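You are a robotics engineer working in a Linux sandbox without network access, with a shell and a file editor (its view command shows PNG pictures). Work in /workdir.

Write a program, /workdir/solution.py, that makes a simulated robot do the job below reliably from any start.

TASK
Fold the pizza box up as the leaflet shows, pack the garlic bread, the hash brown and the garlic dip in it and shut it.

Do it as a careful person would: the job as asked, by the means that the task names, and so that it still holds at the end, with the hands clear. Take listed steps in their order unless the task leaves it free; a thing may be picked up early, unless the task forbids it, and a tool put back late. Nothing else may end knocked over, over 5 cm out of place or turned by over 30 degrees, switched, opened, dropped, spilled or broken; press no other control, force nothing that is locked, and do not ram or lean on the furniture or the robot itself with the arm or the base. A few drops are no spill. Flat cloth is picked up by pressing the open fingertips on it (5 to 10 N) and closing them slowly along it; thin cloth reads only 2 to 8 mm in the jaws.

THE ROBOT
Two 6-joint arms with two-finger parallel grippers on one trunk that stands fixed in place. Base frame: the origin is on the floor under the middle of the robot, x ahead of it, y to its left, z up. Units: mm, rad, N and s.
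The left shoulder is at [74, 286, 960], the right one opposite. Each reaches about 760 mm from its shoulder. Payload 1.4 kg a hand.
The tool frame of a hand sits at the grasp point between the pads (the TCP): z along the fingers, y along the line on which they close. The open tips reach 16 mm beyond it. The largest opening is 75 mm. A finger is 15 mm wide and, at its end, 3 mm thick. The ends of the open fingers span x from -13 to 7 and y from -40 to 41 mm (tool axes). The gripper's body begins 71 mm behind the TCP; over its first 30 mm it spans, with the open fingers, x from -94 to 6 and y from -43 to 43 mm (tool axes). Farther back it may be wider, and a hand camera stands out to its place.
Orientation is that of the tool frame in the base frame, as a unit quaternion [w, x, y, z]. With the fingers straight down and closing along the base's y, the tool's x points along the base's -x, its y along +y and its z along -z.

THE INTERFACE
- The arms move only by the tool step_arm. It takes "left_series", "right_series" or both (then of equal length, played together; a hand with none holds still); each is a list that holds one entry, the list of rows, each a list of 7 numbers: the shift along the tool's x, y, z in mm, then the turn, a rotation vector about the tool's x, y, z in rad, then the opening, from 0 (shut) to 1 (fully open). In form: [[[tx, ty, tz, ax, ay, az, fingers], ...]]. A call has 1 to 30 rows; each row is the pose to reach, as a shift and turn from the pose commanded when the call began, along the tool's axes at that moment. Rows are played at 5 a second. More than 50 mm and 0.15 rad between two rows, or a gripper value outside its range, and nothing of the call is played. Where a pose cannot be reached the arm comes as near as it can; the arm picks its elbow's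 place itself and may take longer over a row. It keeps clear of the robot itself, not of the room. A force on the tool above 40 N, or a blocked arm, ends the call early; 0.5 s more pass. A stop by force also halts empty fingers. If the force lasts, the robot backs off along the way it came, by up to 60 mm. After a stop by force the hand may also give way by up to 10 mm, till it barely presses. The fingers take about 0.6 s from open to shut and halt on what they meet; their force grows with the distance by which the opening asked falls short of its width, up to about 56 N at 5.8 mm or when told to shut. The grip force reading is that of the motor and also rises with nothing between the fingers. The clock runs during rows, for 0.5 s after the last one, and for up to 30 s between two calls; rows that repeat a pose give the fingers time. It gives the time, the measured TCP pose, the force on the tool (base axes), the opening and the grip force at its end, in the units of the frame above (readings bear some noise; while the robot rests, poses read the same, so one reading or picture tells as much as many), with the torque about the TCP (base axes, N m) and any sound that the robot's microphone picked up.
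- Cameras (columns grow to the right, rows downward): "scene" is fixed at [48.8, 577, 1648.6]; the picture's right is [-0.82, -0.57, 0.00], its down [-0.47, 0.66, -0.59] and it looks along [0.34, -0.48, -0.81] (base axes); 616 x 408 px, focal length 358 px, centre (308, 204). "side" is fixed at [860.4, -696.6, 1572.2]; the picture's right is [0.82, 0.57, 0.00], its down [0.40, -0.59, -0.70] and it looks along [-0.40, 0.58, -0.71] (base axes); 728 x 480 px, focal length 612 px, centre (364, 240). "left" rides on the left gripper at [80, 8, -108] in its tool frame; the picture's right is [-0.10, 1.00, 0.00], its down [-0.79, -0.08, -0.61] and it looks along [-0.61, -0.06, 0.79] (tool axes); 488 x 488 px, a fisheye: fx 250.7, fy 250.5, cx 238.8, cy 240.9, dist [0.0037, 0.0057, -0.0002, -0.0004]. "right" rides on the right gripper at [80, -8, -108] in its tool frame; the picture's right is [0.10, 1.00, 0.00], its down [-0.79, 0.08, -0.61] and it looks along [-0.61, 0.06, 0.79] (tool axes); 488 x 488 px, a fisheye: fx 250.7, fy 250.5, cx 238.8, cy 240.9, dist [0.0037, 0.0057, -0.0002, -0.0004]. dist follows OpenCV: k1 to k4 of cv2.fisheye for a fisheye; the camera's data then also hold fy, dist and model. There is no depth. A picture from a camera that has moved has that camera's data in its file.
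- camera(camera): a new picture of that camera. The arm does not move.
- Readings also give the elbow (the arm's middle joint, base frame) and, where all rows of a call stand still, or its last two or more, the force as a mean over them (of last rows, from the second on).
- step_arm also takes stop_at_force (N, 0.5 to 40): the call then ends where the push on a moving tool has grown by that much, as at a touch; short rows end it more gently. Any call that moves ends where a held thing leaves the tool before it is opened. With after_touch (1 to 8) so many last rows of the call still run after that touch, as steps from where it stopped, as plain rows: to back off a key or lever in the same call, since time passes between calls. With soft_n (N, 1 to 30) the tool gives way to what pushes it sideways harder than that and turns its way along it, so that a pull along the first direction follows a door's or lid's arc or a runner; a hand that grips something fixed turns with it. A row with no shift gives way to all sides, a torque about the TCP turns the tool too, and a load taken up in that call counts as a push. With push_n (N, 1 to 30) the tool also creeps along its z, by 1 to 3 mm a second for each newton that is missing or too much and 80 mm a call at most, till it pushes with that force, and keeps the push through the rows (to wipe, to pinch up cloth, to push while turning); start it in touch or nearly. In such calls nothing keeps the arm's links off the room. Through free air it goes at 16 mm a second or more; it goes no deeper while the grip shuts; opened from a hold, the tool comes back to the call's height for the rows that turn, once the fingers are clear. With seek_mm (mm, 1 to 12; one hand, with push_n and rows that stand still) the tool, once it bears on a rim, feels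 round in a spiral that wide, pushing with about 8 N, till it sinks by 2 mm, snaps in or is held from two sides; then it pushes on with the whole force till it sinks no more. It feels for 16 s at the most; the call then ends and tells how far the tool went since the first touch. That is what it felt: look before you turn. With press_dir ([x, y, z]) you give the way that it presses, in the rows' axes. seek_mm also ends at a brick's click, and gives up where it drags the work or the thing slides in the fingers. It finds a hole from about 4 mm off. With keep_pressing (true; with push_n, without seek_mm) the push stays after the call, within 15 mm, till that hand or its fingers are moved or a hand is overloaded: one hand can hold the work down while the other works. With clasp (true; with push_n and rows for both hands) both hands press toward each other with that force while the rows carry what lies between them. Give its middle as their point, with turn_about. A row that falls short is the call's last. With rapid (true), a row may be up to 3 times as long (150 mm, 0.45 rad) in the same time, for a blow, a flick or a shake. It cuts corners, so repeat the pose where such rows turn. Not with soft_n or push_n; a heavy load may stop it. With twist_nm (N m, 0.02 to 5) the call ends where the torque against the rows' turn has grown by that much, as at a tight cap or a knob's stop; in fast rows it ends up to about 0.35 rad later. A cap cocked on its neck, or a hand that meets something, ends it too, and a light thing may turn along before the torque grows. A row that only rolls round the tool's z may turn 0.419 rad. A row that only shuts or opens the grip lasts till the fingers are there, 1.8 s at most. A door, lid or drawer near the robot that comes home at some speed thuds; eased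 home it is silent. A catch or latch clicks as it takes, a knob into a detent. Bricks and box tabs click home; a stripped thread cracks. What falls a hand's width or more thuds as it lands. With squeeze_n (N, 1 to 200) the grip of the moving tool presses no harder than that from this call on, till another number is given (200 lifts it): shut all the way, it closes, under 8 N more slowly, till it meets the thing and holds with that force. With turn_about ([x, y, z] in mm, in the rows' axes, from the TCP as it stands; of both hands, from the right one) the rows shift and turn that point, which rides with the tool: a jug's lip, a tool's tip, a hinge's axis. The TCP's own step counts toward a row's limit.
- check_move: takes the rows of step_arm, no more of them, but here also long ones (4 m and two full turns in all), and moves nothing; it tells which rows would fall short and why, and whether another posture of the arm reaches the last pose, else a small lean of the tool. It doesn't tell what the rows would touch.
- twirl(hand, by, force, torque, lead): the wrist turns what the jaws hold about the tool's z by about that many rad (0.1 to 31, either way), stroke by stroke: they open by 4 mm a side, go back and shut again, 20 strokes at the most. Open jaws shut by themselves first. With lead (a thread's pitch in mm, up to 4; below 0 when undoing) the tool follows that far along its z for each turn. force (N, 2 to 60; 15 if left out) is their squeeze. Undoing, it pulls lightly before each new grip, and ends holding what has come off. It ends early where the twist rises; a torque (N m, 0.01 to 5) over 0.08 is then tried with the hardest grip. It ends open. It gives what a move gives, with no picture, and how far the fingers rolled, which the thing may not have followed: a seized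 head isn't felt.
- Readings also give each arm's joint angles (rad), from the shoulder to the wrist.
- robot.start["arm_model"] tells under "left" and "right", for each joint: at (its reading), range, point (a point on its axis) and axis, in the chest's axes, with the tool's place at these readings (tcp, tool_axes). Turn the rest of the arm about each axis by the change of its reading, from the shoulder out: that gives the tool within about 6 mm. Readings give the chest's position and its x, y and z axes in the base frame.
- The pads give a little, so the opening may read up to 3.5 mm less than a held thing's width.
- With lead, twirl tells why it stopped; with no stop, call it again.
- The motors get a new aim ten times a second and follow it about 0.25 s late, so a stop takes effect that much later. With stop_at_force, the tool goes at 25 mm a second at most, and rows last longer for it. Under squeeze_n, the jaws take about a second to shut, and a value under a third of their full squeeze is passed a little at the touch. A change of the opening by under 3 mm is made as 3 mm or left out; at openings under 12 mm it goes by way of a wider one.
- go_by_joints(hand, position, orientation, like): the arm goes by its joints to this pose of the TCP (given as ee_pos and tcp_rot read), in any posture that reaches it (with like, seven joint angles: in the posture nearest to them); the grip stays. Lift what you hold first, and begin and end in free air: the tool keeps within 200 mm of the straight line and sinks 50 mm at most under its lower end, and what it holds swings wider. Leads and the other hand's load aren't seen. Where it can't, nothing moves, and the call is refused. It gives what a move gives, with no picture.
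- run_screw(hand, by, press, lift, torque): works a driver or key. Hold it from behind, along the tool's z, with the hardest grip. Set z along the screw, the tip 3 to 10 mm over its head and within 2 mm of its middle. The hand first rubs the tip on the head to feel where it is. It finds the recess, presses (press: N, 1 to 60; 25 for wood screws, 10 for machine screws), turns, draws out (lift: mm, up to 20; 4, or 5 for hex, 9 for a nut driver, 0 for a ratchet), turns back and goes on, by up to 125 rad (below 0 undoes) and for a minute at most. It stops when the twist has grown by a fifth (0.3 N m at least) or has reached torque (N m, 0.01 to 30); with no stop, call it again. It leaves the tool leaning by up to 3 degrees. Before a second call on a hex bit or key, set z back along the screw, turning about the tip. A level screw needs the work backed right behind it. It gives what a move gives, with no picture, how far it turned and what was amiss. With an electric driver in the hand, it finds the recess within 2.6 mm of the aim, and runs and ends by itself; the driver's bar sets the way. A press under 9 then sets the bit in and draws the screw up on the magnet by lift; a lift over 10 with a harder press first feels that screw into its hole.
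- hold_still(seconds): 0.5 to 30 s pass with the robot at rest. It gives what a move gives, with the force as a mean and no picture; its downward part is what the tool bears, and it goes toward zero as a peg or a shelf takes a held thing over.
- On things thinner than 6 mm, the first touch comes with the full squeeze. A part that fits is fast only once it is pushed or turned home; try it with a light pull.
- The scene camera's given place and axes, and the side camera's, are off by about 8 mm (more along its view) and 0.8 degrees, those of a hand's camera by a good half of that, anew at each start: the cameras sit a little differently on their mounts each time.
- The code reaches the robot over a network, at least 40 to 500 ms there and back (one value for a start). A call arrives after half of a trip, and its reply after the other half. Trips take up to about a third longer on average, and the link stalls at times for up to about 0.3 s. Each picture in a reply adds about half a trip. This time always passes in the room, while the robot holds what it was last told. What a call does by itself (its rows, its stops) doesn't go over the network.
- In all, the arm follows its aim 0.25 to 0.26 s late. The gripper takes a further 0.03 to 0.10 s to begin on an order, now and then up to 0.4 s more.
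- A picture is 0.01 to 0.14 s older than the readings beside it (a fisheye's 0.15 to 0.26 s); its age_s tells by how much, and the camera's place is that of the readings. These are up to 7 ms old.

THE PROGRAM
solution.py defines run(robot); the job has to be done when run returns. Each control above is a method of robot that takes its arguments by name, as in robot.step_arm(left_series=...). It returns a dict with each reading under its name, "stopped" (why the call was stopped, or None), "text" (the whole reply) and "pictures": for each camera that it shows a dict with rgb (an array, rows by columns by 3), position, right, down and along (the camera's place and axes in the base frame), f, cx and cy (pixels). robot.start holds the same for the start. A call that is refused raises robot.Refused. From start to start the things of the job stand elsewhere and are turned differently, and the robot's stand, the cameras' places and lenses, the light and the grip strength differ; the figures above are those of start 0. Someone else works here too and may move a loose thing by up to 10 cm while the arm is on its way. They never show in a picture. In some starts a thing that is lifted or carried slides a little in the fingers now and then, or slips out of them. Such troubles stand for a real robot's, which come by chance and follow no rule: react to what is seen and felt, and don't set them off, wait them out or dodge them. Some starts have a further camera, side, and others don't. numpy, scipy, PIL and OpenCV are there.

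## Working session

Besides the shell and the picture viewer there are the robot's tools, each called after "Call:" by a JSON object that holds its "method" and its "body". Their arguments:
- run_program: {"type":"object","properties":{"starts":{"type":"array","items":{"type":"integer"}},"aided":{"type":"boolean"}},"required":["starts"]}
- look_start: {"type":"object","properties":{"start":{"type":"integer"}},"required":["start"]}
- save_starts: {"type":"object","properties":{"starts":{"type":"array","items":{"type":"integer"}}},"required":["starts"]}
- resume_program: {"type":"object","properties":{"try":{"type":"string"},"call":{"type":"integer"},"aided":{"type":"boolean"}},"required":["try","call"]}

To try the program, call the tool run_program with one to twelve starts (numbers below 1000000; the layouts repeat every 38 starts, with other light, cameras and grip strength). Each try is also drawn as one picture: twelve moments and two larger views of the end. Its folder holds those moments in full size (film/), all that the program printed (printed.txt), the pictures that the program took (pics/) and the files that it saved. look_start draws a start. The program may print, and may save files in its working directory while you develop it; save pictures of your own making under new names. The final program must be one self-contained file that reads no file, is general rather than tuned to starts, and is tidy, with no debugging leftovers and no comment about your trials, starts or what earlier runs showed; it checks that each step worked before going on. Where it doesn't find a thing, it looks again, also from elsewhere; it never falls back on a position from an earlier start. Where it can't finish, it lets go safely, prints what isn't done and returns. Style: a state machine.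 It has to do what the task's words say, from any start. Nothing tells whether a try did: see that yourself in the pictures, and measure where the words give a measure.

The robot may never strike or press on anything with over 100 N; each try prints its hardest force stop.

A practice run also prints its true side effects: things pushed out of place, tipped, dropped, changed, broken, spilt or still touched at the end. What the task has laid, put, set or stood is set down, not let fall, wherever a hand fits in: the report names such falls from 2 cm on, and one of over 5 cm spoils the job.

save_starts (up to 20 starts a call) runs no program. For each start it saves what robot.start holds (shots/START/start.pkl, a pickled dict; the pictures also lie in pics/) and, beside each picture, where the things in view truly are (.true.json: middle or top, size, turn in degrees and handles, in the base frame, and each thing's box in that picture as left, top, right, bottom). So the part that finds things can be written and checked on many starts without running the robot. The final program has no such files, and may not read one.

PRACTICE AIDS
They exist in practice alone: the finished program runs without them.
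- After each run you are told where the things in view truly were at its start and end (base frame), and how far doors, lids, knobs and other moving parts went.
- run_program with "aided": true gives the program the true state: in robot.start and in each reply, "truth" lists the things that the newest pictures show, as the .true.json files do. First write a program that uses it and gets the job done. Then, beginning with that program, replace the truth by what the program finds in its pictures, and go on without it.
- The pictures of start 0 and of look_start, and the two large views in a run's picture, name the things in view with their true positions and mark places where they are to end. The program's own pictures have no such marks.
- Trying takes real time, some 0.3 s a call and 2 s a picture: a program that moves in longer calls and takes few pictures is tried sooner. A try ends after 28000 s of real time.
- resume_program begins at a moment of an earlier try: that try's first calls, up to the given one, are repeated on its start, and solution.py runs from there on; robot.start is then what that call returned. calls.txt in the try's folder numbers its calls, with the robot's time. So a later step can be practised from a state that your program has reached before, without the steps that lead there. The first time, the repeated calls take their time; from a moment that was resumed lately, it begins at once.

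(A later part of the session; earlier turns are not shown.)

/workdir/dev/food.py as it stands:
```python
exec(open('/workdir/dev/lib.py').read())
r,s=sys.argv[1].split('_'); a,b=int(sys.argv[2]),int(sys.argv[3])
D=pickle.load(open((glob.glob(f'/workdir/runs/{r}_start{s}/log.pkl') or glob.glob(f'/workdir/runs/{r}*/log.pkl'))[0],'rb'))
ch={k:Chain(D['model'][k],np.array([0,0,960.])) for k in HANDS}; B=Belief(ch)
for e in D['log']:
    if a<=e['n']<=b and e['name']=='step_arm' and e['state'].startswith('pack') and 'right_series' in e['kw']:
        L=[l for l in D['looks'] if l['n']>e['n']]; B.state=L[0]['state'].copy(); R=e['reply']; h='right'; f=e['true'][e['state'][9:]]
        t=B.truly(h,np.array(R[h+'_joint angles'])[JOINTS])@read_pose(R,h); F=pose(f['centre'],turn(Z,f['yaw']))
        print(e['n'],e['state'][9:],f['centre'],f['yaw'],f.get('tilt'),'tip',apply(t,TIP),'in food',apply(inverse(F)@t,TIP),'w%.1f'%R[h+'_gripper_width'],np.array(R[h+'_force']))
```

```bash
cd /workdir; dev/lg 069_41 "crease the" | sed 's/s-=.*top=/top=/' | cut -c1-170; python3 dev/food.py 069_41 200 250; python3 dev/calls.py 069_41 248 262 back,lid,flap,top
```

```text
== crease the rim #1 @133 t=373
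   plan CreaseRim 1 -45 (-25, -100, -6)  m10
   width top 2.2 [-0.1  0.9 -0.5] off [-0.3  0.6 -1.5] s-=78 s+=89 fe-=88 fe+=87 be-=80 be+=79 front=42 box 383 258 -6 0
   width top 2.2 [ 0.3  2.7 10.8] off [  0.5  18.4 -10.6] top=87 inner=8 box 365 178 -12 2
   -> top=48 box 359 160 -12 0
== roll the front wall over #1 @141 t=396
   plan RollFront -1 -1 55 at [422. 155. -14.   0.] m10
   plan RollFront -1 -1 55  m10
   width side wall 1.9 [0.1 0.3 1.1] off [-0.5 -2.2 -0.1] top=48 box 413 158 -13 0
   SOUND @159 heard: click, click
   width rolled front wall 9.2 [ 0.1  0.5 19.3] off [-4.3 -3.   4.6] top=84 inner=97 box 412 157 -14 0
   -> top=83 inner=96 box 412 157 -14 0
== press the tabs home #1 @162 t=447
   plan PressRim 1 8  m10
   -> top=95 inner=84 box 412 157 -14 0
== raise the back wall #1 @169 t=467
   plan RaiseBack 88 50 25 (30, -215, 15)  m10
   width floor 8.9 [-0.1 -0.1  0.4] off [-0.2 -0.3  0.6] top=95 inner=86 box 412 158 -14 0
   width floor 8.9 [0.3 0.2 4.2] off [-3.1 -4.8  1.1] top=85 inner=96 back=84 lid=9 box 444 44 -1 89
   look @176 left ok 0.54 72 wide [ 2.5 -4.4 -0.5] top 92/85 inner 88/94
   -> top=85 inner=94 back=28 lid=9 box 419 156 -14 0
== take the box up #1 @176 t=489
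   plan TakeBox  m10
   look @178 left ok 0.59 97 wide [ 3.  -3.  -0.8] top 91/85 inner 87/94
   width side wall 2.2 [0.1 1.7 1.5] off [ 0.8 -1.6  0.5] top=85 inner=94 back=27 lid=9 box 419 155 -14 0
   -> top=85 inner=94 back=27 lid=9 box 419 155 -14 0
== fold the first wing #1 @179 t=500
   plan FoldWing 157 10 at [ 400.  215. -213.   20.] m10
   plan Carry 430 0  m10
   plan FoldWing 157 10  m10
   look @183 right ok 0.75 90 [ 1.8 -2.6 -0.3] top 91/85 inner 87/94
   width wing- 1.9 [ 0.8 -0.4  0.3] off [-0.3 -0.6 -0.9] top=85 inner=94 back=27 lid=9 box 395 222 -212 20
   width wing- 1.9 [ 1.1 -0.2 -0.1] off [1.7 2.6 0.9] top=85 inner=94 back=27 lid=8 flap=-13 w-=154 box 395 223 -212 19
   -> top=85 inner=94 back=28 lid=8 w-=92 box 394 222 -212 20
== fold the second wing #1 @188 t=535
   plan FoldWing 157 10 at [ 415.  215. -197.   20.] m10
   plan Carry 330 0  m10
   plan FoldWing 157 10  m10
   width wing+ 1.9 [-0.2 -0.1  0.2] off [ 0.   1.6 -0.1] top=85 inner=94 back=27 lid=8 w-=92 box 411 224 -197 19
   width wing+ 1.9 [ 0.3  0.7 -0.4] off [-2.7 -0.3  0.5] top=85 inner=94 back=26 lid=10 flap=-9 w-=92 w+=154 box 412 225 -197 19
   -> top=85 inner=94 back=26 lid=10 w-=92 w+=92 box 411 224 -197 19
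== put the box down #1 @197 t=572
   plan PutBox at [365. 145. -15.   0.] m10
   plan Carry 430 0  m10
   plan PutBox  m10
   look @202 left ok 0.55 87 wide [ 2.6 -3.5 -1.1] top 91/85 inner 88/94 lid 4/10
   -> top=85 inner=94 back=26 lid=10 w-=92 w+=92 box 364 146 -15 0
== fold the flap #1 @202 t=587
   plan FoldFlap 50 0 -1 20 0 at [365. 115. -15.   0.] m10
   plan Slide 0 1 0 0  m10
   look @204 left ok 0.56 87 wide [ 1.9 -5.2 -0.6] top 91/85 inner 87/94
   width front wall 9.2 [-0.5 -0.7  1.6] off [-0.7  0.3  0.3] top=85 inner=96 back=26 lid=9 w-=92 w+=92 box 363 146 -15 0
   look @207 left ok 0.60 94 [ 1.3 -6.4 -0.3] top 91/84 inner 87/96
   plan FoldFlap 50 0 -1 20 0  m10
   look @209 left ok 0.51 84 wide [ 4.1 -6.5 -0.2] top 91/84 inner 87/96
   width flap 1.9 [0.8 0.2 0.5] off [ 0.3 -1.   0.7] top=84 inner=96 back=25 lid=10 flap=18 w-=92 w+=92 box 363 118 -15 0
   width flap 1.9 [0.4 0.4 1.7] off [-0.4 -0.2  0.8] top=84 inner=96 back=24 lid=12 flap=130 w-=92 w+=92 box 366 119 -15 0
   -> top=84 inner=96 back=25 lid=10 flap=77 w-=92 w+=92 box 366 120 -15 0
== set the box ready #1 @214 t=623
   plan Align -1 24  m10
   -> top=84 inner=96 back=25 lid=10 flap=77 w-=92 w+=92 box 366 120 -15 0
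== pack the garlic bread #1 @214 t=623
   plan Pack -27 38 -9 0 90  m8
   width garlic bread 48.5 [3.9 0.7 1.1] off [-4.9 -3.7 -0.3] top=84 inner=96 back=25 lid=10 flap=77 w-=92 w+=92 box 366 120 -15 0
   FAIL the right arm stopped: stopped in row 5 (right hand): the held thing left the tool; the commanded pose is now the measured one | top=84 inner=9
   look @223 left ok 0.57 107 [ 1.8 -3.  -0.1] top 91/84 inner 88/96
   -> top=84 inner=96 back=25 lid=10 flap=77 w-=92 w+=92 box 366 120 -15 0
== pack the garlic bread #2 @223 t=645
   plan Pack 0 38 -9 -18 90  m10
   width garlic bread 43.3 [-4.4 -0.3  0.1] off [1.8 1.9 1. ] top=84 inner=96 back=25 lid=10 flap=77 w-=92 w+=92 box 366 120 -15 0
   width garlic bread 40.0 [ 1.3  2.3 -0.5] off [ 3.3 -0.1  0.9] top=84 inner=96 back=25 lid=10 flap=77 w-=92 w+=92 box 366 120 -15 0
   look @231 right ok 0.62 89 [ 3.2 -5.5 -0.1] top 92/84 inner 87/96
   -> top=84 inner=96 back=25 lid=10 flap=77 w-=92 w+=92 box 366 120 -15 0
== pack the hash brown #1 @233 t=667
   plan Pack 0 30 0 0 90  m8
   width hash brown 48.1 [-1.3  0.2  1.5] off [ 1.3  1.1 -1.1] top=84 inner=96 back=25 lid=10 flap=76 w-=92 w+=92 box 366 120 -15 0
   width hash brown 48.1 [-0.2  0.2 -0.8] off [3.8 0.5 1.4] top=84 inner=96 back=25 lid=10 flap=76 w-=92 w+=92 box 366 120 -15 0
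   -> top=84 inner=96 back=25 lid=10 flap=76 w-=92 w+=92 box 366 120 -15 0
== pack the garlic dip #1 @240 t=683
   plan Pack 0 22 0 0 110  m10
   width garlic dip 51.8 [-1.1  0.8 -0.8] off [ 2.1 -0.6  0.6] top=84 inner=96 back=25 lid=10 flap=76 w-=92 w+=92 box 366 120 -15 0
   width garlic dip 51.8 [-0.4 -0.5 -0.4] off [ 2.1 -1.3  1.6] top=84 inner=96 back=25 lid=10 flap=76 w-=92 w+=92 box 366 120 -15 0
   -> top=84 inner=96 back=25 lid=10 flap=76 w-=92 w+=92 box 366 120 -15 0
== shut the lid #1 @247 t=698
   plan Shut -1 24  m10
   look @250 right ok 0.64 156 [ 2.2 -2.3 -0.2] top 93/84 inner 87/96
   width rim 14.4 [-1.1 -3.   2. ] off [ 0.1 -1.1  1.3] top=84 inner=96 back=25 lid=10 flap=76 w-=92 w+=92 box 367 123 -15 0
   look @260 right ok 0.76 143 [ 1.6 -2.1 -0.4] be+ 89/82 top 93/84 inner 87/96 lid 87/94
   -> top=84 inner=96 back=88 lid=94 flap=85 w-=92 w+=92 box 366 122 -15 0
END t=740 top=84 inner=96 back=88 lid=94 flap=85 w-=92 w+=92 box 366 122 -15 0 [41.2  0.7 13. ] [-39.5  43.2  12. ] [-39.6 -37.5  17. ]
216 garlic bread [703.0, -275.0, 760.0] -115.0 0 tip [ 697.5 -280.8  822. ] in food [ 7.5 -2.5 62. ] w75.1 [-2.2 -0.1  0.2]
218 garlic bread [702.0, -276.0, 761.0] -120.0 0 tip [ 705.9 -285.7  762.3] in food [6.5 8.2 1.3] w48.5 [3.9 0.7 1.1]
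219 garlic bread [698.0, -273.0, 760.0] -129.0 0 tip [ 700.2 -256.6  819.2] in food [-14.2  -8.6  59.2] w15.9 [-4.8  0.2  1.1]
220 garlic bread [698.0, -273.0, 760.0] -129.0 0 tip [ 663.6 -275.5  862.8] in food [ 23.6 -25.2 102.8] w46.2 [ 2.1  0.7 -0.6]
221 garlic bread [698.0, -273.0, 760.0] -129.0 0 tip [ 247.9 -397.5  983.5] in food [ 380.  -271.4  223.5] w75.1 [ 1.  -1.1  0.6]
225 garlic bread [698.0, -273.0, 760.0] -129.0 0 tip [ 419.2 -248.7  988.7] in food [ 156.5 -232.   228.7] w75.1 [-1.1  0.2 -0.3]
227 garlic bread [698.0, -273.0, 760.0] -129.0 0 tip [ 685.2 -296.6  819.5] in food [26.3  4.9 59.5] w75.1 [-3.   0.2  0.3]
229 garlic bread [698.0, -272.0, 761.0] -130.0 1 tip [ 686.7 -294.9  759.5] in food [24.9  6.  -1.5] w43.3 [-4.4 -0.3  0.1]
230 garlic bread [405.0, 114.0, 815.0] -105.0 1 tip [404.8  91.8 813.1] in food [21.5  5.6 -1.9] w40.0 [ 1.3  2.3 -0.5]
232 garlic bread [406.0, 111.0, 753.0] -105.0 0 tip [405.5  91.5 816. ] in food [19.   4.6 63. ] w74.7 [-0.6 -0.3 -1.6]
234 hash brown [629.0, -223.0, 759.0] -125.0 0 tip [ 622.8 -225.1  816.6] in food [ 5.2 -3.8 57.6] w74.7 [-2.8 -1.2  0. ]
236 hash brown [628.0, -222.0, 759.0] -126.0 0 tip [ 629.3 -226.4  756.2] in food [ 2.8  3.7 -2.8] w48.1 [-1.3  0.2  1.5]
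237 hash brown [336.0, 169.0, 814.0] -101.0 1 tip [340.6 170.8 809. ] in food [-2.6  4.1 -5. ] w48.1 [-0.2  0.2 -0.8]
239 hash brown [338.0, 172.0, 752.0] -101.0 0 tip [342.5 175.2 811.5] in food [-4.   3.8 59.5] w75.1 [-0.5 -1.6 -0.2]
241 garlic dip [546.0, -201.0, 764.0] -107.0 0 tip [ 543.7 -205.4  812.7] in food [ 4.9 -0.9 48.7] w75.1 [ 0.6  0.  -0.6]
243 garlic dip [547.0, -199.0, 764.0] -106.0 0 tip [ 544.6 -208.5  754.5] in food [ 9.8  0.3 -9.5] w51.8 [-1.1  0.8 -0.8]
244 garlic dip [318.0, 93.0, 820.0] -11.0 0 tip [320.1  89.  809.4] in food [  2.9  -3.6 -10.6] w51.8 [-0.4 -0.5 -0.4]
246 garlic dip [318.0, 94.0, 757.0] -11.0 0 tip [319.1  90.8 811.7] in food [ 1.7 -2.9 54.7] w74.7 [ 0.2  0.4 -0.8]
248 t703 step_arm  right 17 [ 255. -399.  996.] w74.7 [ 0.3 -0.2  1.4] top=84 back=25 lid=10 flap=76 box 366 120 741 -15.0 0 
249 t706 step_arm  right 12 [335.  -3. 849.] w35.5 [-0.2  1.   0.2] top=84 back=25 lid=10 flap=76 box 366 120 741 -15.0 0 
250 t0 camera right top=84 back=25 lid=10 flap=76 box 366 120 741 -15.0 0 
251 t710 step_arm  right 7 [339.  26. 799.] w14.4 [-1.1 -3.   2. ] top=84 back=25 lid=10 flap=76 box 367 123 741 -15.0 0 
252 t711 step_arm  right 3 [339.  25. 797.] w14.4 [ 0.6 -1.8 10.8] top=84 back=25 lid=10 flap=76 box 367 122 741 -15.0 0 
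253 t714 step_arm  left 10 [414. 461. 873.] w0.0 [0.6 0.7 0.2] top=84 back=25 lid=10 flap=76 box 367 122 741 -15.0 0 
254 t719 step_arm  left 26 [330. 144. 814.] w0.0 [-0.2  0.3  3.9] top=84 back=90 lid=84 flap=104 box 367 122 741 -15.0 0 
255 t722 step_arm  right 8 [326. -27. 884.] w36.6 [ 0.3  0.  -0.6] top=84 back=87 lid=87 flap=90 box 367 121 741 -15.0 0 
256 t723 step_arm  left 4 [330. 148. 799.] w0.0 [ 0.7  0.7 11.7] top=84 back=88 lid=94 flap=86 box 366 122 741 -15.0 0 
257 t730 hold_still  top=84 back=88 lid=94 flap=86 box 366 122 741 -15.0 0 
258 t731 step_arm  left 4 [330. 144. 893.] w0.0 [-1.4  0.5 -1.2] top=84 back=88 lid=94 flap=85 box 366 122 741 -15.0 0 
259 t734 step_arm  left 10 [246. 477. 998.] w74.7 [ 0.   0.1 -0.9] top=84 back=88 lid=94 flap=85 box 366 122 741 -15.0 0 
260 t0 camera right top=84 back=88 lid=94 flap=85 box 366 122 741 -15.0 0 
261 t740 step_arm  right 11 [ 253. -397.  996.] w75.1 [ 0.   0.3 -0.3] top=84 back=88 lid=94 flap=85 box 366 122 741 -15.0 0 
262 t0 camera scene top=84 back=88 lid=94 flap=85 box 366 122 741 -15.0 0 
```

```bash
cd /workdir && dev/lg 069_61 | grep -E "^==|FAIL|NO |plan|END" | cut -c1-110 | awk '/^==/{printf "\n%s",$0;next}{printf " |%s",$0}' | sed 's/  */ /g'; echo; python3 dev/calls.py 069_61 229 242 back,lid,flap,top; python3 dev/tip.py 069_61 229 242 | cut -c1-140;  python3 dev/tip.py 069_41 249 262 | cut -c1-140
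```

```text
== survey #1 @0 t=0
== lift the near ear #1 @34 t=57 | plan LiftEar 1 0 at [400. 420. 8. 0.] m10 3s | plan LiftEar 1 0 m10
== start the near side #1 @46 t=91 | plan StartSide -1 60 (-60, 0) m10
== lift the far ear #1 @53 t=111 | plan LiftEar 1 0 at [365. 330. 0. 0.] m10 | plan LiftEar 1 0 m10
== start the far side #1 @63 t=141 | plan StartSide 1 64 (10, 0) m7
== fold the far side #1 @70 t=161 | plan FoldSide 1 36 150 (80, 30) m10
== fold the near side #1 @79 t=198 | plan FoldSide 1 32 136 (-55, 0) at [415. 270. 0. 0.] m10 | plan FoldSide 1 32 136 (-55, 0) m10
== fold the far front ear #1 @92 t=236 | plan FoldEar 1 150 m10
== fold the near front ear #1 @99 t=266 | plan FoldEar 1 150 m10
== fold the far back ear #1 @106 t=292 | plan FoldEar -1 140 m10
== fold the near back ear #1 @113 t=313 | plan FoldEar -1 140 m10
== raise the front wall #1 @120 t=335 | plan RaiseFront 1 1 -65 m10
== crease the rim #1 @134 t=368 | plan CreaseRim 1 -45 (-25, -100, -6) m10
== roll the front wall over #1 @142 t=390 | plan RollFront -1 -1 55 m10
== press the tabs home #1 @157 t=425 | plan PressRim 1 8 m10
== raise the back wall #1 @164 t=445 | plan RaiseBack 88 50 25 (30, -215, 15) m10
== take the box up #1 @171 t=467 | plan TakeBox m10
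== fold the first wing #1 @174 t=475 | plan FoldWing 157 10 at [ 400. 245. -213. 20.] m10 | plan Carry 350 0 m7 | plan FoldWing 157 10 m10
== fold the second wing #1 @183 t=511 | plan FoldWing 157 10 at [ 415. 215. -197. 20.] m10 | plan Carry 330 0 m10 | plan FoldWing 157 10 m10
== put the box down #1 @192 t=548 | plan PutBox at [365. 145. -15. 0.] m10 | plan Carry 350 0 m10 | plan PutBox m10
== fold the flap #1 @197 t=562 | plan FoldFlap 50 0 -1 20 0 m10
== set the box ready #1 @204 t=588 | plan Align -1 24 m10
== pack the garlic bread #1 @204 t=588 | plan Pack 0 22 0 0 90 m10
== pack the hash brown #1 @212 t=607 | plan Pack 0 30 0 0 90 m9 | look @217 right NO 0.41 40 wide [0. 1.2 0.5]
== pack the garlic dip #1 @220 t=627 | plan Pack 0 22 0 0 110 m10
== shut the lid #1 @227 t=643 | plan Shut -1 24 m10 |END t=684 s-=90 s+=90 fe-=90 fe+=90 be-=89 be+=89 front=89 top=88 inner=91 back=88 lid=94 flap=85 w-=92 w+=91 
229 t650 step_arm  right 12 [340.   0. 839.] w36.0 [-0.6  0.8  0.6] top=88 back=25 lid=9 flap=76 box 373 138 741 -16.0 0 
230 t0 camera right top=88 back=25 lid=9 flap=76 box 373 138 741 -16.0 0 
231 t654 step_arm  right 7 [347.  29. 786.] w13.9 [0.7 0.4 0.9] top=88 back=25 lid=9 flap=76 box 373 139 741 -16.0 0 
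232 t655 step_arm  right 3 [347.  28. 784.] w13.6 [-1.4 -2.2  8.5] top=88 back=25 lid=9 flap=76 box 373 139 741 -16.0 0 
233 t658 step_arm  left 10 [431. 488. 868.] w0.0 [-0.3 -0.4 -0.2] top=88 back=25 lid=9 flap=76 box 373 139 741 -16.0 0 
234 t664 step_arm  left 26 [340. 156. 817.] w0.0 [0.  0.9 3.7] top=88 back=90 lid=85 flap=103 box 373 139 741 -16.0 0 
235 t666 step_arm  right 8 [333. -20. 871.] w35.5 [2.  1.4 0.3] top=88 back=88 lid=86 flap=91 box 373 138 741 -17.0 0 
236 t667 step_arm  left 4 [340. 160. 802.] w0.0 [ 0.8 -0.7  6.7] top=88 back=88 lid=94 flap=85 box 373 138 741 -17.0 0 
237 t674 hold_still  top=88 back=88 lid=94 flap=85 box 373 138 741 -17.0 0 
238 t675 step_arm  left 4 [340. 155. 896.] w0.0 [-0.1 -0.1 -0.9] top=88 back=88 lid=94 flap=85 box 373 138 741 -17.0 0 
239 t678 step_arm  left 10 [ 258.  482. 1000.] w75.0 [-0.9 -1.3 -0.2] top=88 back=88 lid=94 flap=85 box 373 138 741 -17.0 0 
240 t0 camera right top=88 back=88 lid=94 flap=85 box 373 138 741 -17.0 0 
241 t684 step_arm  right 12 [ 244. -397. 1000.] w74.5 [ 0.3 -0.6 -0.4] top=88 back=88 lid=94 flap=85 box 373 138 741 -17.0 0 
242 t0 camera scene top=88 back=88 lid=94 flap=85 box 373 138 741 -17.0 0 
229 right [  -0.6 -131.1   94.5] unloaded [  -0.2 -131.5   94.2] z [-0.0, 0.5, -0.87] w36.0 [-0.8  0.6  0.6]
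231 right [  -0.1 -102.3   41.4] unloaded [  -0.5 -102.7   41. ] z [0.0, 0.5, -0.87] w13.9 [0.6 0.6 0.9]
232 right [  -0.8 -102.8   40.8] unloaded [  -0.2 -103.7   39.2] z [-0.0, 0.5, -0.87] w13.6 [-0.8 -2.5  8.5]
233 left [-36.5 341.1 116.7] unloaded [-36.5 341.4 116.7] z [0.37, -0.37, -0.85] w0.0 [-0.2 -0.5 -0.2]
234 left [-35.5   1.   64.7] unloaded [-35.8   1.4  64.1] z [0.35, -0.5, -0.79] w0.0 [-0.2  0.9  3.7]
235 right [   3.5 -152.   127.3] unloaded [   2.4 -152.9  126.9] z [0.0, 0.5, -0.87] w35.5 [1.5 1.9 0.3]
236 left [-36.3   5.2  50.7] unloaded [-37.5   6.3  49.3] z [0.36, -0.47, -0.81] w0.0 [ 1.  -0.4  6.7]
237 left [-36.    4.9  51. ] unloaded [-37.5   6.3  49.3] z [0.36, -0.47, -0.81] w0.0 [ 0.9 -0.6  8.3] right [   2.7 -153.8  127.2] unloaded
238 left [-36.    1.  142.9] unloaded [-36.   1. 143.] z [0.36, -0.49, -0.8] w0.0 [-0.1 -0.1 -0.9]
239 left [-213.4  288.5  244.3] unloaded [-213.1  289.3  244.2] z [-0.0, 0.0, -1.0] w75.0 [-0.5 -1.5 -0.2]
241 right [  27.2 -554.7  244.6] unloaded [  26.9 -554.7  244.7] z [0.0, 0.0, -1.0] w74.5 [ 0.5 -0.5 -0.4]
249 right [   1.8 -129.1   91.2] unloaded [   2.  -129.4   91. ] z [0.0, 0.5, -0.87] w35.5 [-0.5  0.9  0.2]
251 right [  -0.3 -104.8   39.6] unloaded [   0.1 -103.8   40. ] z [-0.0, 0.49, -0.87] w14.4 [-0.3 -3.2  2. ]
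252 right [  -0.1 -102.1   40.5] unloaded [  -0.1 -103.7   38.3] z [0.0, 0.5, -0.87] w14.4 [ 1.  -1.6 10.8]
253 left [-36.8 337.6 119.2] unloaded [-37.  337.2 119.3] z [0.38, -0.37, -0.85] w0.0 [0.4 0.8 0.2]
254 left [-37.2  -0.2  64.5] unloaded [-37.4   0.5  63.8] z [0.35, -0.51, -0.79] w0.0 [-0.3  0.2  3.9]
255 right [  -1.2 -154.4  125.8] unloaded [  -1.4 -154.2  126. ] z [0.01, 0.5, -0.87] w36.6 [ 0.3  0.1 -0.6]
256 left [-36.    3.   49.9] unloaded [-37.4   4.7  47.8] z [0.35, -0.49, -0.8] w0.0 [ 0.5  0.9 11.7]
257 left [-36.4   2.9  49.7] unloaded [-37.5   4.5  47.8] z [0.35, -0.49, -0.8] w0.0 [0.6 0.3 9.6] right [  -0.1 -155.2  125.9] unloaded [  
258 left [-38.6   0.1 141.8] unloaded [-37.9  -0.1 142.1] z [0.35, -0.5, -0.79] w0.0 [-1.5  0.1 -1.2]
259 left [-210.5  316.7  241.9] unloaded [-210.6  316.7  242. ] z [0.01, 0.0, -1.0] w74.7 [-0.   0.1 -0.9]
261 right [  20.9 -530.   243.1] unloaded [  21.  -530.2  243.2] z [0.0, 0.0, -1.0] w75.1 [-0.1  0.3 -0.3]
```

```bash
cd /workdir && ls && ls src dev old && wc -l src/*.py && cp -r src old/src_069
```

```text
dev
old
pics
runs
shots
solution.py
src
start0
view
dev:
armdata.pkl
base.py
calls.py
camutil.py
cases.py
dry.py
fing.py
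fitarm.py
fitarm2.py
fitarm3.py
fitarm4.py
food.py
fric.py
last
layouts.pkl
leaf.py
lg
lib.py
lidreach.py
meet.py
mk
mont.py
motor.py
reach.py
rig.py
room.pkl
shutchk.py
stiff.py
sub.py
survey.py
survey2.py
survey3.py
t_edge.py
t_edge2.py
t_fit.py
t_food.py
t_food2.py
t_over.py
t_survey.py
t_wrong.py
t_zoom.py
tip.py
up.py
x1.py

old:
dev_v1
lib.py
mk
rig.py
src_066
src_067
src_v1
x_common.py
x_new.py

src:
a_geometry.py
b_box.py
c_vision.py
d_arm.py
e_belief.py
f_robot.py
g_space.py
h_survey.py
i_hands.py
j_steps.py
k_tray.py
l_lid.py
m_job.py
   113 src/a_geometry.py
   133 src/b_box.py
   236 src/c_vision.py
   159 src/d_arm.py
   141 src/e_belief.py
   103 src/f_robot.py
   133 src/g_space.py
    97 src/h_survey.py
   167 src/i_hands.py
   373 src/j_steps.py
   346 src/k_tray.py
   259 src/l_lid.py
   173 src/m_job.py
  2433 total
```

```bash
cd /workdir && cat src/a_*.py src/b_*.py src/c_*.py
```

```text
import contextlib
import copy
import itertools
import math
import re
from collections import Counter, namedtuple
from functools import partial

import cv2
import numpy as np
from scipy.linalg import block_diag
from scipy.ndimage import gaussian_filter, map_coordinates, maximum_filter1d, uniform_filter1d
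from scipy.optimize import least_squares
from scipy.spatial import ConvexHull, cKDTree
from scipy.spatial.transform import Rotation

X, Y, Z = np.eye(3)
HANDS = ('left', 'right')


# --------------------------------------------------------------------------
# Geometry (mm; poses are 4 x 4 matrices)
# --------------------------------------------------------------------------

def unit(v):
    v = np.asarray(v, float)
    return v / np.linalg.norm(v, axis=-1, keepdims=True)


def sind(degrees):
    return math.sin(math.radians(degrees))


def cosd(degrees):
    return math.cos(math.radians(degrees))


def rotation(vector):
    return cv2.Rodrigues(np.asarray(vector, float))[0]


def rotation_vector(matrix):
    return Rotation.from_matrix(matrix).as_rotvec()


def turn(axis, degrees):
    return rotation(unit(axis) * math.radians(degrees))


def pose(position=(0, 0, 0), axes=None):
    result = np.eye(4)
    result[:3, 3] = position
    if axes is not None:
        result[:3, :3] = axes
    return result


def inverse(t):
    return pose(-t[:3, :3].T @ t[:3, 3], t[:3, :3].T)


def apply(t, points):
    return np.asarray(points, float) @ t[:3, :3].T + t[:3, 3]


def about(point, matrix):
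    """The pose that turns space by `matrix` round `point`."""
    point = np.asarray(point, float)
    return pose(point - matrix @ point, matrix)


def tool_axes(along, camera_side):
    """Tool axes with the fingers pointing `along` and x (the camera) toward `camera_side`."""
    z = unit(along)
    x = unit(np.asarray(camera_side, float) - z * (z @ camera_side))
    return np.column_stack([x, np.cross(z, x), z])


def blend(a, b, share):
    """The pose that lies `share` of the way from a to b."""
    swing = rotation(rotation_vector(a[:3, :3].T @ b[:3, :3]) * share)
    return pose(a[:3, 3] + share * (b[:3, 3] - a[:3, 3]), a[:3, :3] @ swing)


def gap(a, b):
    """Distance (mm) and angle (rad) between two poses."""
    return (np.linalg.norm(a[:3, 3] - b[:3, 3]),
            np.linalg.norm(rotation_vector(a[:3, :3].T @ b[:3, :3])))


def heading(t):
    return math.degrees(math.atan2(t[1, 0], t[0, 0]))


def backed(tool, distance):
    return tool @ pose([0, 0, -distance])


def raised(tool, height):
    return pose([0, 0, height]) @ tool


def lattice(xs, ys, zs):
    return np.stack(np.meshgrid(xs, ys, zs), -1).reshape(-1, 3).astype(float)


def shares(count):
    """So many even steps from 0 (left out) to 1."""
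    return np.linspace(0, 1, math.ceil(max(count, 1)) + 1)[1:]


def mix(a, b, share):
    return a + (b - a) * min(share, 1)


# --------------------------------------------------------------------------
# The box.  Its frame has the origin under the middle of the floor, u across
# the blank, v toward the lid and z up.  "-" and "+" name the sign of u.
# --------------------------------------------------------------------------

CARD = 3.0
SIDE_U, SIDE_EDGE_U, EAR_V = 101.5, 149.7, 103.2
FRONT_V, TOP_V, INNER_V, INNER_EDGE_V = -106.5, -154.5, -161.2, -207.0
BACK_V, LID_V, FLAP_V, FLAP_EDGE_V = 106.9, 154.7, 358.2, 398.5
WING_U, WING_EDGE_U = 97.2, 137.5
WALL = SIDE_EDGE_U - SIDE_U
SIGNS = {'-': -1, '+': 1}


class Panel:
    """One stiff piece of the blank: its parent, the crease to it, and its cut edges."""

    def __init__(self, parent, crease, cuts):
        self.parent = parent
        self.cuts = [np.array(cut, float) for cut in cuts]
        corners = np.vstack(self.cuts + ([crease] if crease else [])).astype(np.float32)
        self.hull = cv2.convexHull(corners)[:, 0].astype(float)
        self.middle = self.hull.mean(0)
        along = np.roll(self.hull, -1, 0) - self.hull
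        self.normals = unit(np.column_stack([along[:, 1], -along[:, 0]]))
        self.offsets = (self.normals * self.hull).sum(1)
        self.crease = None
        if crease:
            self.crease = np.array([[*end, CARD / 2] for end in crease])
            self.axis = unit(self.crease[1] - self.crease[0])
            if np.cross(self.axis, np.r_[self.middle, 0] - self.crease[0])[2] < 0:
                self.axis = -self.axis


def mirrored(points, sign):
    return [(sign * u, v) for u, v in points]


def both(points):
    return [mirrored(points, -1), mirrored(points, 1)]


def across(half, v):
    return [(-half, v), (half, v)]


def blank_panels():
    corners = [(SIDE_U, FRONT_V), (SIDE_U, -EAR_V)], [(SIDE_U, EAR_V), (SIDE_U, BACK_V)]
    tab = [(98.5, INNER_V), (96, INNER_EDGE_V), (74, INNER_EDGE_V), (72.5, -210.2),
           (40.5, -210.2), (39, INNER_EDGE_V), (0, INNER_EDGE_V)]
    panels = {
        'floor': Panel(None, None, both(corners[0]) + both(corners[1])),
        'front': Panel('floor', across(SIDE_U, FRONT_V), both([(103, FRONT_V), (103, TOP_V)])),
        'top': Panel('front', across(98.5, TOP_V), both([(98.5, TOP_V), (98.5, INNER_V)])),
        'inner': Panel('top', across(98.5, INNER_V), both(tab)),
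        'back': Panel('floor', across(SIDE_U, BACK_V), both([(103, BACK_V), (103, LID_V)])),
        'lid': Panel('back', across(WING_U, LID_V),
                     both([(WING_U, LID_V), (WING_U, 161)]) + both([(WING_U, 352), (WING_U, FLAP_V)])),
        'flap': Panel('lid', across(93, FLAP_V), both([(93, FLAP_V), (81.5, FLAP_EDGE_V), (0, FLAP_EDGE_V)])),
    }
    wing = [(WING_U, 161), (108, 165), (118, 173), (127, 185), (WING_EDGE_U, 205),
            (WING_EDGE_U, 337), (WING_U, 352)]
    for end, sign in SIGNS.items():
        panels['side' + end] = Panel('floor', mirrored([(SIDE_U, -EAR_V), (SIDE_U, EAR_V)], sign),
                                     [mirrored([(SIDE_EDGE_U, -EAR_V), (SIDE_EDGE_U, EAR_V)], sign)])
        for name, way, tip in (('front ear', -1, 162.7), ('back ear', 1, 158.3)):
            ear = [(105, way * EAR_V), (105, way * tip), (138.5, way * tip),
                   (148, way * (tip - 17)), (148, way * EAR_V)]
            panels[name + end] = Panel('side' + end, mirrored([ear[0], ear[-1]], sign), [mirrored(ear, sign)])
        panels['wing' + end] = Panel('lid', mirrored([wing[0], wing[-1]], sign), [mirrored(wing, sign)])
    return panels


PANELS = blank_panels()


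def panel_pose(name, folds):
    """The pose that takes a panel's flat place to its folded place."""
    panel = PANELS[name]
    if panel.parent is None:
        return np.eye(4)
    return panel_pose(panel.parent, folds) @ about(panel.crease[0], turn(panel.axis, folds.get(name, 0)))


def panel_poses(folds):
    return {name: panel_pose(name, folds) for name in PANELS}


def first_hits(poses, eye, targets):
    """Where the lines from the eye to the targets meet each panel (0 eye, 1 target, inf never)."""
    hits = np.full((len(PANELS), len(targets)), np.inf)
    for row, (name, panel) in enumerate(PANELS.items()):
        back = inverse(poses[name])
        start = apply(back, eye)
        way = apply(back, targets) - start
        with np.errstate(divide='ignore', invalid='ignore'):
            for face in (0, CARD):
                share = (face - start[2]) / way[:, 2]
                spot = start[:2] + share[:, None] * way[:, :2]
                inside = (share > 0) & (spot @ panel.normals.T <= panel.offsets).all(1)
                hits[row] = np.where(inside, np.minimum(share, hits[row]), hits[row])
    return hits


def line_marks(spacing=7.0):
    """Points along all cut edges and creases: panel, face, place, direction, outward normal.

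    A crease shows on each face, -1 and 1; a cut edge, with face 0, shows where the card's outline is.
    """
    marks = []

    def add(name, a, b, face):
        length = np.linalg.norm(b - a)
        along = (b - a) / length
        normal = np.array([along[1], -along[0]])
        normal *= np.sign(normal @ (a - PANELS[name].middle))
        count = int((length - 3) / spacing + 0.4)
        for k in range(count):
            place = a + along * (1.5 + (length - 3) * (k + 0.5) / count)
            marks.append((list(PANELS).index(name), face, [*place, CARD / 2], [*along, 0], [*normal, 0]))

    for name, panel in PANELS.items():
        for cut in panel.cuts:
            for a, b in zip(cut, cut[1:]):
                add(name, a, b, 0)
        for face in (-1, 1) if panel.parent else ():
            add(name, *panel.crease[:, :2], face)
    return [np.array(column) for column in zip(*marks)]


MARK_PANEL, MARK_FACE, MARK_PLACE, MARK_ALONG, MARK_OUT = line_marks()


# --------------------------------------------------------------------------
# Pictures
# --------------------------------------------------------------------------

class Picture:
    """A picture with its lens; `eye` is the camera's pose (x right, y down, z along)."""

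    def __init__(self, data, camera=None, angles=None):
        self.camera, self.angles = camera, angles
        self.rgb = np.asarray(data['rgb'], np.float32)
        axes = np.column_stack([data['right'], data['down'], data['along']])
        self.eye = pose(data['position'], Rotation.from_matrix(axes).as_matrix())
        self.focal = np.array([data['f'], data.get('fy', data['f'])])
        self.centre = np.array([data['cx'], data['cy']])
        self.dist = data['dist'] if data.get('model') == 'fisheye' else None
        smooth = gaussian_filter(self.rgb, (0.6, 0.6, 0))
        red, blue = smooth[..., 0], smooth[..., 2]
        self.warmth = (red - blue) / (red + blue + 25)
        self.grey = smooth.mean(2) + 12
        self.light = np.log(self.grey)
        self.usable = np.zeros(self.light.shape, np.uint8)
        self.usable[4:-4, 4:-4] = 1
        if self.dist is not None:
            rows, columns = np.indices(self.usable.shape)
            self.usable[np.hypot(columns - self.centre[0], rows - self.centre[1]) > 1.06 * self.focal[0]] = 0

    def project(self, points):
        """Pixels of points given in the camera's frame."""
        side, depth = points[..., :2], points[..., 2:]
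        if self.dist is None:
            return self.centre + self.focal * side / np.maximum(depth, 1e-3)
        radius = np.linalg.norm(side, axis=-1, keepdims=True) + 1e-9
        angle = np.minimum(np.arctan2(radius, depth), 1.7)
        bent = angle * (1 + sum(k * angle ** (2 * i + 2) for i, k in enumerate(self.dist)))
        return self.centre + self.focal * side * bent / radius

    def rays(self, pixels):
        """Unit directions, in the camera's frame, of pixels."""
        side = (np.asarray(pixels, float) - self.centre) / self.focal
        bent = np.linalg.norm(side, axis=-1, keepdims=True) + 1e-9
        if self.dist is None:
            angle = np.arctan(bent)
        else:
            angle = bent
            for _ in range(5):
                angle = bent / (1 + sum(k * angle ** (2 * i + 2) for i, k in enumerate(self.dist)))
        return np.concatenate([side / bent * np.sin(angle), np.cos(angle)], -1)

    @staticmethod
    def read(layer, pixels, order=1):
        return map_coordinates(layer, [pixels[..., 1], pixels[..., 0]], order=order, mode='nearest')

    def sees(self, pixels):
        return self.read(self.usable, pixels, 0) > 0

    def hide(self, hulls):
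        """Marks convex bodies, given in the camera's frame, as covering the picture."""
        cover = np.zeros_like(self.usable)
        for hull in hulls:
            share = np.linspace(0, 1, 5)[:, None, None, None]
            lines = self.project(hull[:, None] * share + hull[None] * (1 - share)).reshape(-1, 2)
            cv2.fillConvexPoly(cover, cv2.convexHull(np.clip(lines, -2000, 2000).astype(np.int32)), 1)
        self.usable[cv2.dilate(cover, np.ones((11, 11), np.uint8)) > 0] = 0


OUTLINE, OVERLAP, SCORE = 0, 1, 2
LINE_WEIGHTS = np.array([1.0, 0.5, 0.4])


def mark_places(folds, chosen, faces):
    """Where the marks lie on these faces of the folded box, and their panels' axes.  Creases are mitred."""
    panels = MARK_PANEL[chosen]
    frames = np.array(list(panel_poses(folds).values()))[panels]
    mitres = np.tan(np.radians([min(folds.get(name, 0), 130) for name in PANELS]) / 2)[panels] * MARK_FACE[chosen]
    places = MARK_PLACE[chosen] + CARD / 2 * (faces[:, None] * Z - mitres[:, None] * MARK_OUT[chosen])
    return np.einsum('nij,nj->ni', frames[:, :3, :3], places) + frames[:, :3, 3], frames[:, :3, :3]


class Lines:
    """The box's lines as a picture should show them, from the camera pose `eye` in the box's frame.

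    An OUTLINE has card on its inner side only, an OVERLAP on both, a SCORE is an unfolded crease.
    """

    def __init__(self, picture, eye, folds):
        poses, every, source = panel_poses(folds), np.arange(len(MARK_PANEL)), eye[:3, 3]
        middle, axes = mark_places(folds, every, 0 * every)
        along, out = (np.einsum('nij,nj->ni', axes, way) for way in (MARK_ALONG, MARK_OUT))
        sight, up, cut = unit(middle - source), axes[:, :, 2], MARK_FACE == 0
        aside = unit(np.cross(along, sight))
        aside *= np.sign((aside * out).sum(1))[:, None]
        faces = np.where(cut, np.sign((up * aside).sum(1)), MARK_FACE)
        places = mark_places(folds, every, faces)[0]
        hits = first_hits(poses, source, places + 0.4 * np.where(cut[:, None], aside, unit(places - middle)))
        hits[MARK_PANEL[cut], every[cut]] = np.inf
        inner, outer, far = (np.isfinite(first_hits(poses, source, places + k * aside).min(0)) for k in (-2, 2, 5))
        aside[outer & ~inner] *= -1
        flat = ~cut & (np.array([abs(folds.get(name, 0)) for name in PANELS])[MARK_PANEL] < 20)
        kinds = np.where(inner != outer, OUTLINE, np.where(flat, SCORE, OVERLAP))
        into = inverse(eye)
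        pixels = picture.project(apply(into, places))
        tangents = picture.project(apply(into, places + along)) - pixels
        normals = unit(tangents)[:, ::-1] * [1, -1]
        normals *= np.sign((normals * (picture.project(apply(into, places + aside)) - pixels)).sum(1))[:, None]
        keep = ((hits.min(0) > 1) & picture.sees(pixels) & (np.linalg.norm(tangents, axis=1) > 0.15) & (outer == far)
                & (inner | outer | cut) & ((kinds != SCORE) | (np.abs((up * sight).sum(1)) > 0.25)))
        self.chosen, self.faces, self.kinds = every[keep], faces[keep], kinds[keep]
        self.pixels, self.normals = pixels[keep], normals[keep]

    def evidence(self, picture, reach):
        """How much each line shows (0 to 1) when moved along its normal, and those shifts in pixels."""
        shifts = np.arange(-reach - 3, reach + 3.01, 0.5)
        tangents = self.normals[:, ::-1] * [1, -1]
        grid = (self.pixels[:, None, None] + shifts[None, :, None, None] * self.normals[:, None, None]
                + np.array([-2., 0, 2])[None, None, :, None] * tangents[:, None, None])
        warmth, grey = (picture.read(layer, grid).mean(2) for layer in (picture.warmth, picture.grey))
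        level = uniform_filter1d(grey, 21, axis=1)[:, 6:-6]
        step = np.abs(grey[:, 4:-8] - grey[:, 8:-4]) / level / 0.10
        tint = np.maximum(warmth[:, 4:-8] - warmth[:, 8:-4], 0) / 0.07
        outline = np.hypot(tint, 0.5 * step) * np.interp(warmth[:, :-12] - warmth[:, 12:], [0, 0.08], [0.15, 1])
        score = (np.minimum(grey[:, :-12], grey[:, 12:]) - grey[:, 6:-6]) / level / 0.04
        by_card, beyond = (side > picture.card_warmth - 0.1 for side in (warmth[:, :-12], warmth[:, 12:]))
        kinds = self.kinds[:, None]
        value = by_card * np.where(kinds == OUTLINE, outline, np.where(kinds == OVERLAP, step, score) * beyond)
        value = np.maximum(value, 0) * picture.sees(grid[:, 6:-6, 1])
        return value / (1 + value), shifts[6:-6]

    def match(self, picture, reach):
        """How far along its normal each line is found, and its weight (0 if it is not)."""
        value, shifts = self.evidence(picture, reach)
        best = (value * (1 - 0.35 * (shifts / reach) ** 2)).argmax(1).clip(1, len(shifts) - 2)
        rows = np.arange(len(best))
        sharp = value / (1 - value)
        before, peak, after = (sharp[rows, best + k] for k in (-1, 0, 1))
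        fine = 0.25 * (after - before) / np.maximum(2 * peak - before - after, 1e-6)
        found = (peak > 0.45) & (peak >= np.maximum(before, after))
        return shifts[best] + fine.clip(-0.5, 0.5), found * LINE_WEIGHTS[self.kinds]


def card_warmth(picture, eye, folds):
    """The card's colour in this picture, from where the box should lie."""
    poses = panel_poses(folds)
    spots = np.vstack([apply(poses[name], np.c_[0.8 * panel.hull + 0.2 * panel.middle, np.zeros(len(panel.hull))])
                       for name, panel in PANELS.items()] +
                      [[(u, v, CARD) for u in range(-80, 81, 20) for v in range(-80, 81, 20)]])
    pixels = picture.project(apply(inverse(eye), spots))
    pixels = pixels[picture.sees(pixels)]
    return np.percentile(picture.read(picture.warmth, pixels), 70) if len(pixels) else 0.2


def shifted(eye, change, pivot):
    """The pose moved by three shifts (mm) and three turns (degrees) round the pivot."""
    return pose(change[:3]) @ about(pivot, rotation(np.radians(change[3:6]))) @ eye


def shift_between(eye, moved, pivot):
    move = moved @ inverse(eye)
    return np.r_[apply(move, pivot) - pivot, np.degrees(rotation_vector(move[:3, :3]))]


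class Fit:
    """The camera's pose in the box's frame, and the folds, fitted to a picture.

    `spread` is the covariance of the guess, as `shifted` round the camera counts it; `doubts` are those
    of the folds.  Which lines show depends on the folds, so the fit is begun from several guesses.
    """

    ATTEMPTS = 5

    def __init__(self, picture, eye, spread, folds, doubts):
        self.picture, self.guess, self.given = picture, eye, folds
        self.prior = block_diag(spread, np.diag([doubts[name] ** 2 for name in folds]))
        self.root, self.chance = np.linalg.cholesky(self.prior), np.random.default_rng(0)
        self.change, self.covariance = np.zeros(len(self.prior)), self.prior
        self.score, self.shown, self.found = -np.inf, np.zeros(len(PANELS)), np.zeros(len(PANELS))
        for attempt in range(self.ATTEMPTS):
            self.settle(self.root @ self.chance.normal(size=len(self.root)) if attempt % 2 else self.change)
        self.eye, self.folds = self.state(self.change)
        self.doubts = dict(zip(folds, np.sqrt(np.diag(self.covariance))[6:]))
        self.count, self.share = self.found.sum(), self.found.sum() / max(self.shown.sum(), 1)

    def state(self, change):
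        folds = {name: angle + delta for (name, angle), delta in zip(self.given.items(), change[6:])}
        return shifted(self.guess, change, self.guess[:3, 3]), folds

    def offsets(self, lines, change):
        eye, folds = self.state(change)
        places = mark_places(folds, lines.chosen, lines.faces)[0]
        return ((self.picture.project(apply(inverse(eye), places)) - lines.pixels) * lines.normals).sum(1)

    def settle(self, change):
        """Fits from this change on, and keeps the result if it is the best so far."""
        for reach in (None, 4, 2.5, 2):
            lines = Lines(self.picture, *self.state(change))
            if len(lines.pixels) < 8:
                return
            slopes = np.array([self.offsets(lines, change + 0.01 * e) / 0.01 for e in np.eye(len(change))]).T
            if reach is None:
                change = self.search(lines, slopes, change)
            else:
                change, covariance, agreement = self.refine(lines, slopes, change, reach)
        weights = LINE_WEIGHTS[lines.kinds]
        score = (agreement - 0.3) @ weights - 0.7 * np.square(np.linalg.solve(self.root, change)).sum()
        if score > self.score:
            self.score, self.change, self.covariance = score, change, covariance
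            self.shown, self.found = (np.bincount(MARK_PANEL[lines.chosen], part, len(PANELS))
                                      for part in (weights, weights * agreement))

    def search(self, lines, slopes, change):
        """Tries many changes, ever closer round those that lay most lines on the picture's."""
        origin, slopes = slopes @ change, slopes @ self.root
        reach = int(np.clip(np.percentile(3 * np.linalg.norm(slopes, axis=1) + np.abs(origin), 85), 5, 60))
        value, shifts = lines.evidence(self.picture, reach)
        value = np.maximum(value - 0.15, 0) * LINE_WEIGHTS[lines.kinds][:, None]
        value[:, [0, -1]] = 0
        tries = self.chance.normal(size=(3000, len(change))) * 1.2
        for blur in reach / np.array([7, 9, 12, 16, 24, 40, 60]):
            wide = gaussian_filter(maximum_filter1d(value, 1 + 2 * round(blur), axis=1), (0, blur + 1))
            index = np.rint((tries @ slopes.T - origin - shifts[0]) * 2).astype(int).clip(0, len(shifts) - 1)
            total = wide[np.arange(len(wide)), index].sum(1) - 0.15 * (tries ** 2).sum(1)
            best = tries[np.argsort(-total)[:50]]
            mixed = best[self.chance.integers(50, size=(3, 1200))]
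            tries = np.vstack([best, mixed[0] + self.chance.uniform(0.1, 0.7, (1200, 1)) * (mixed[1] - mixed[2])])
        return self.root @ best[0]

    def refine(self, lines, slopes, change, reach):
        """Robust least squares: the new change, its covariance, and how well each line agrees (0 to 1)."""
        found, weight = lines.match(self.picture, reach)
        stiffness, step = np.linalg.inv(self.prior), np.zeros(len(change))
        for width in (reach, reach / 2, reach / 3, reach / 4, reach / 4):
            trust = weight / (1 + ((slopes @ step - found) / max(width, 0.8)) ** 2) ** 2
            information = slopes.T @ (slopes * trust[:, None]) + stiffness
            step = np.linalg.solve(information, slopes.T @ (trust * found) - stiffness @ change)
        return change + step, np.linalg.inv(information), (weight > 0) / (1 + (slopes @ step - found) ** 4)
```

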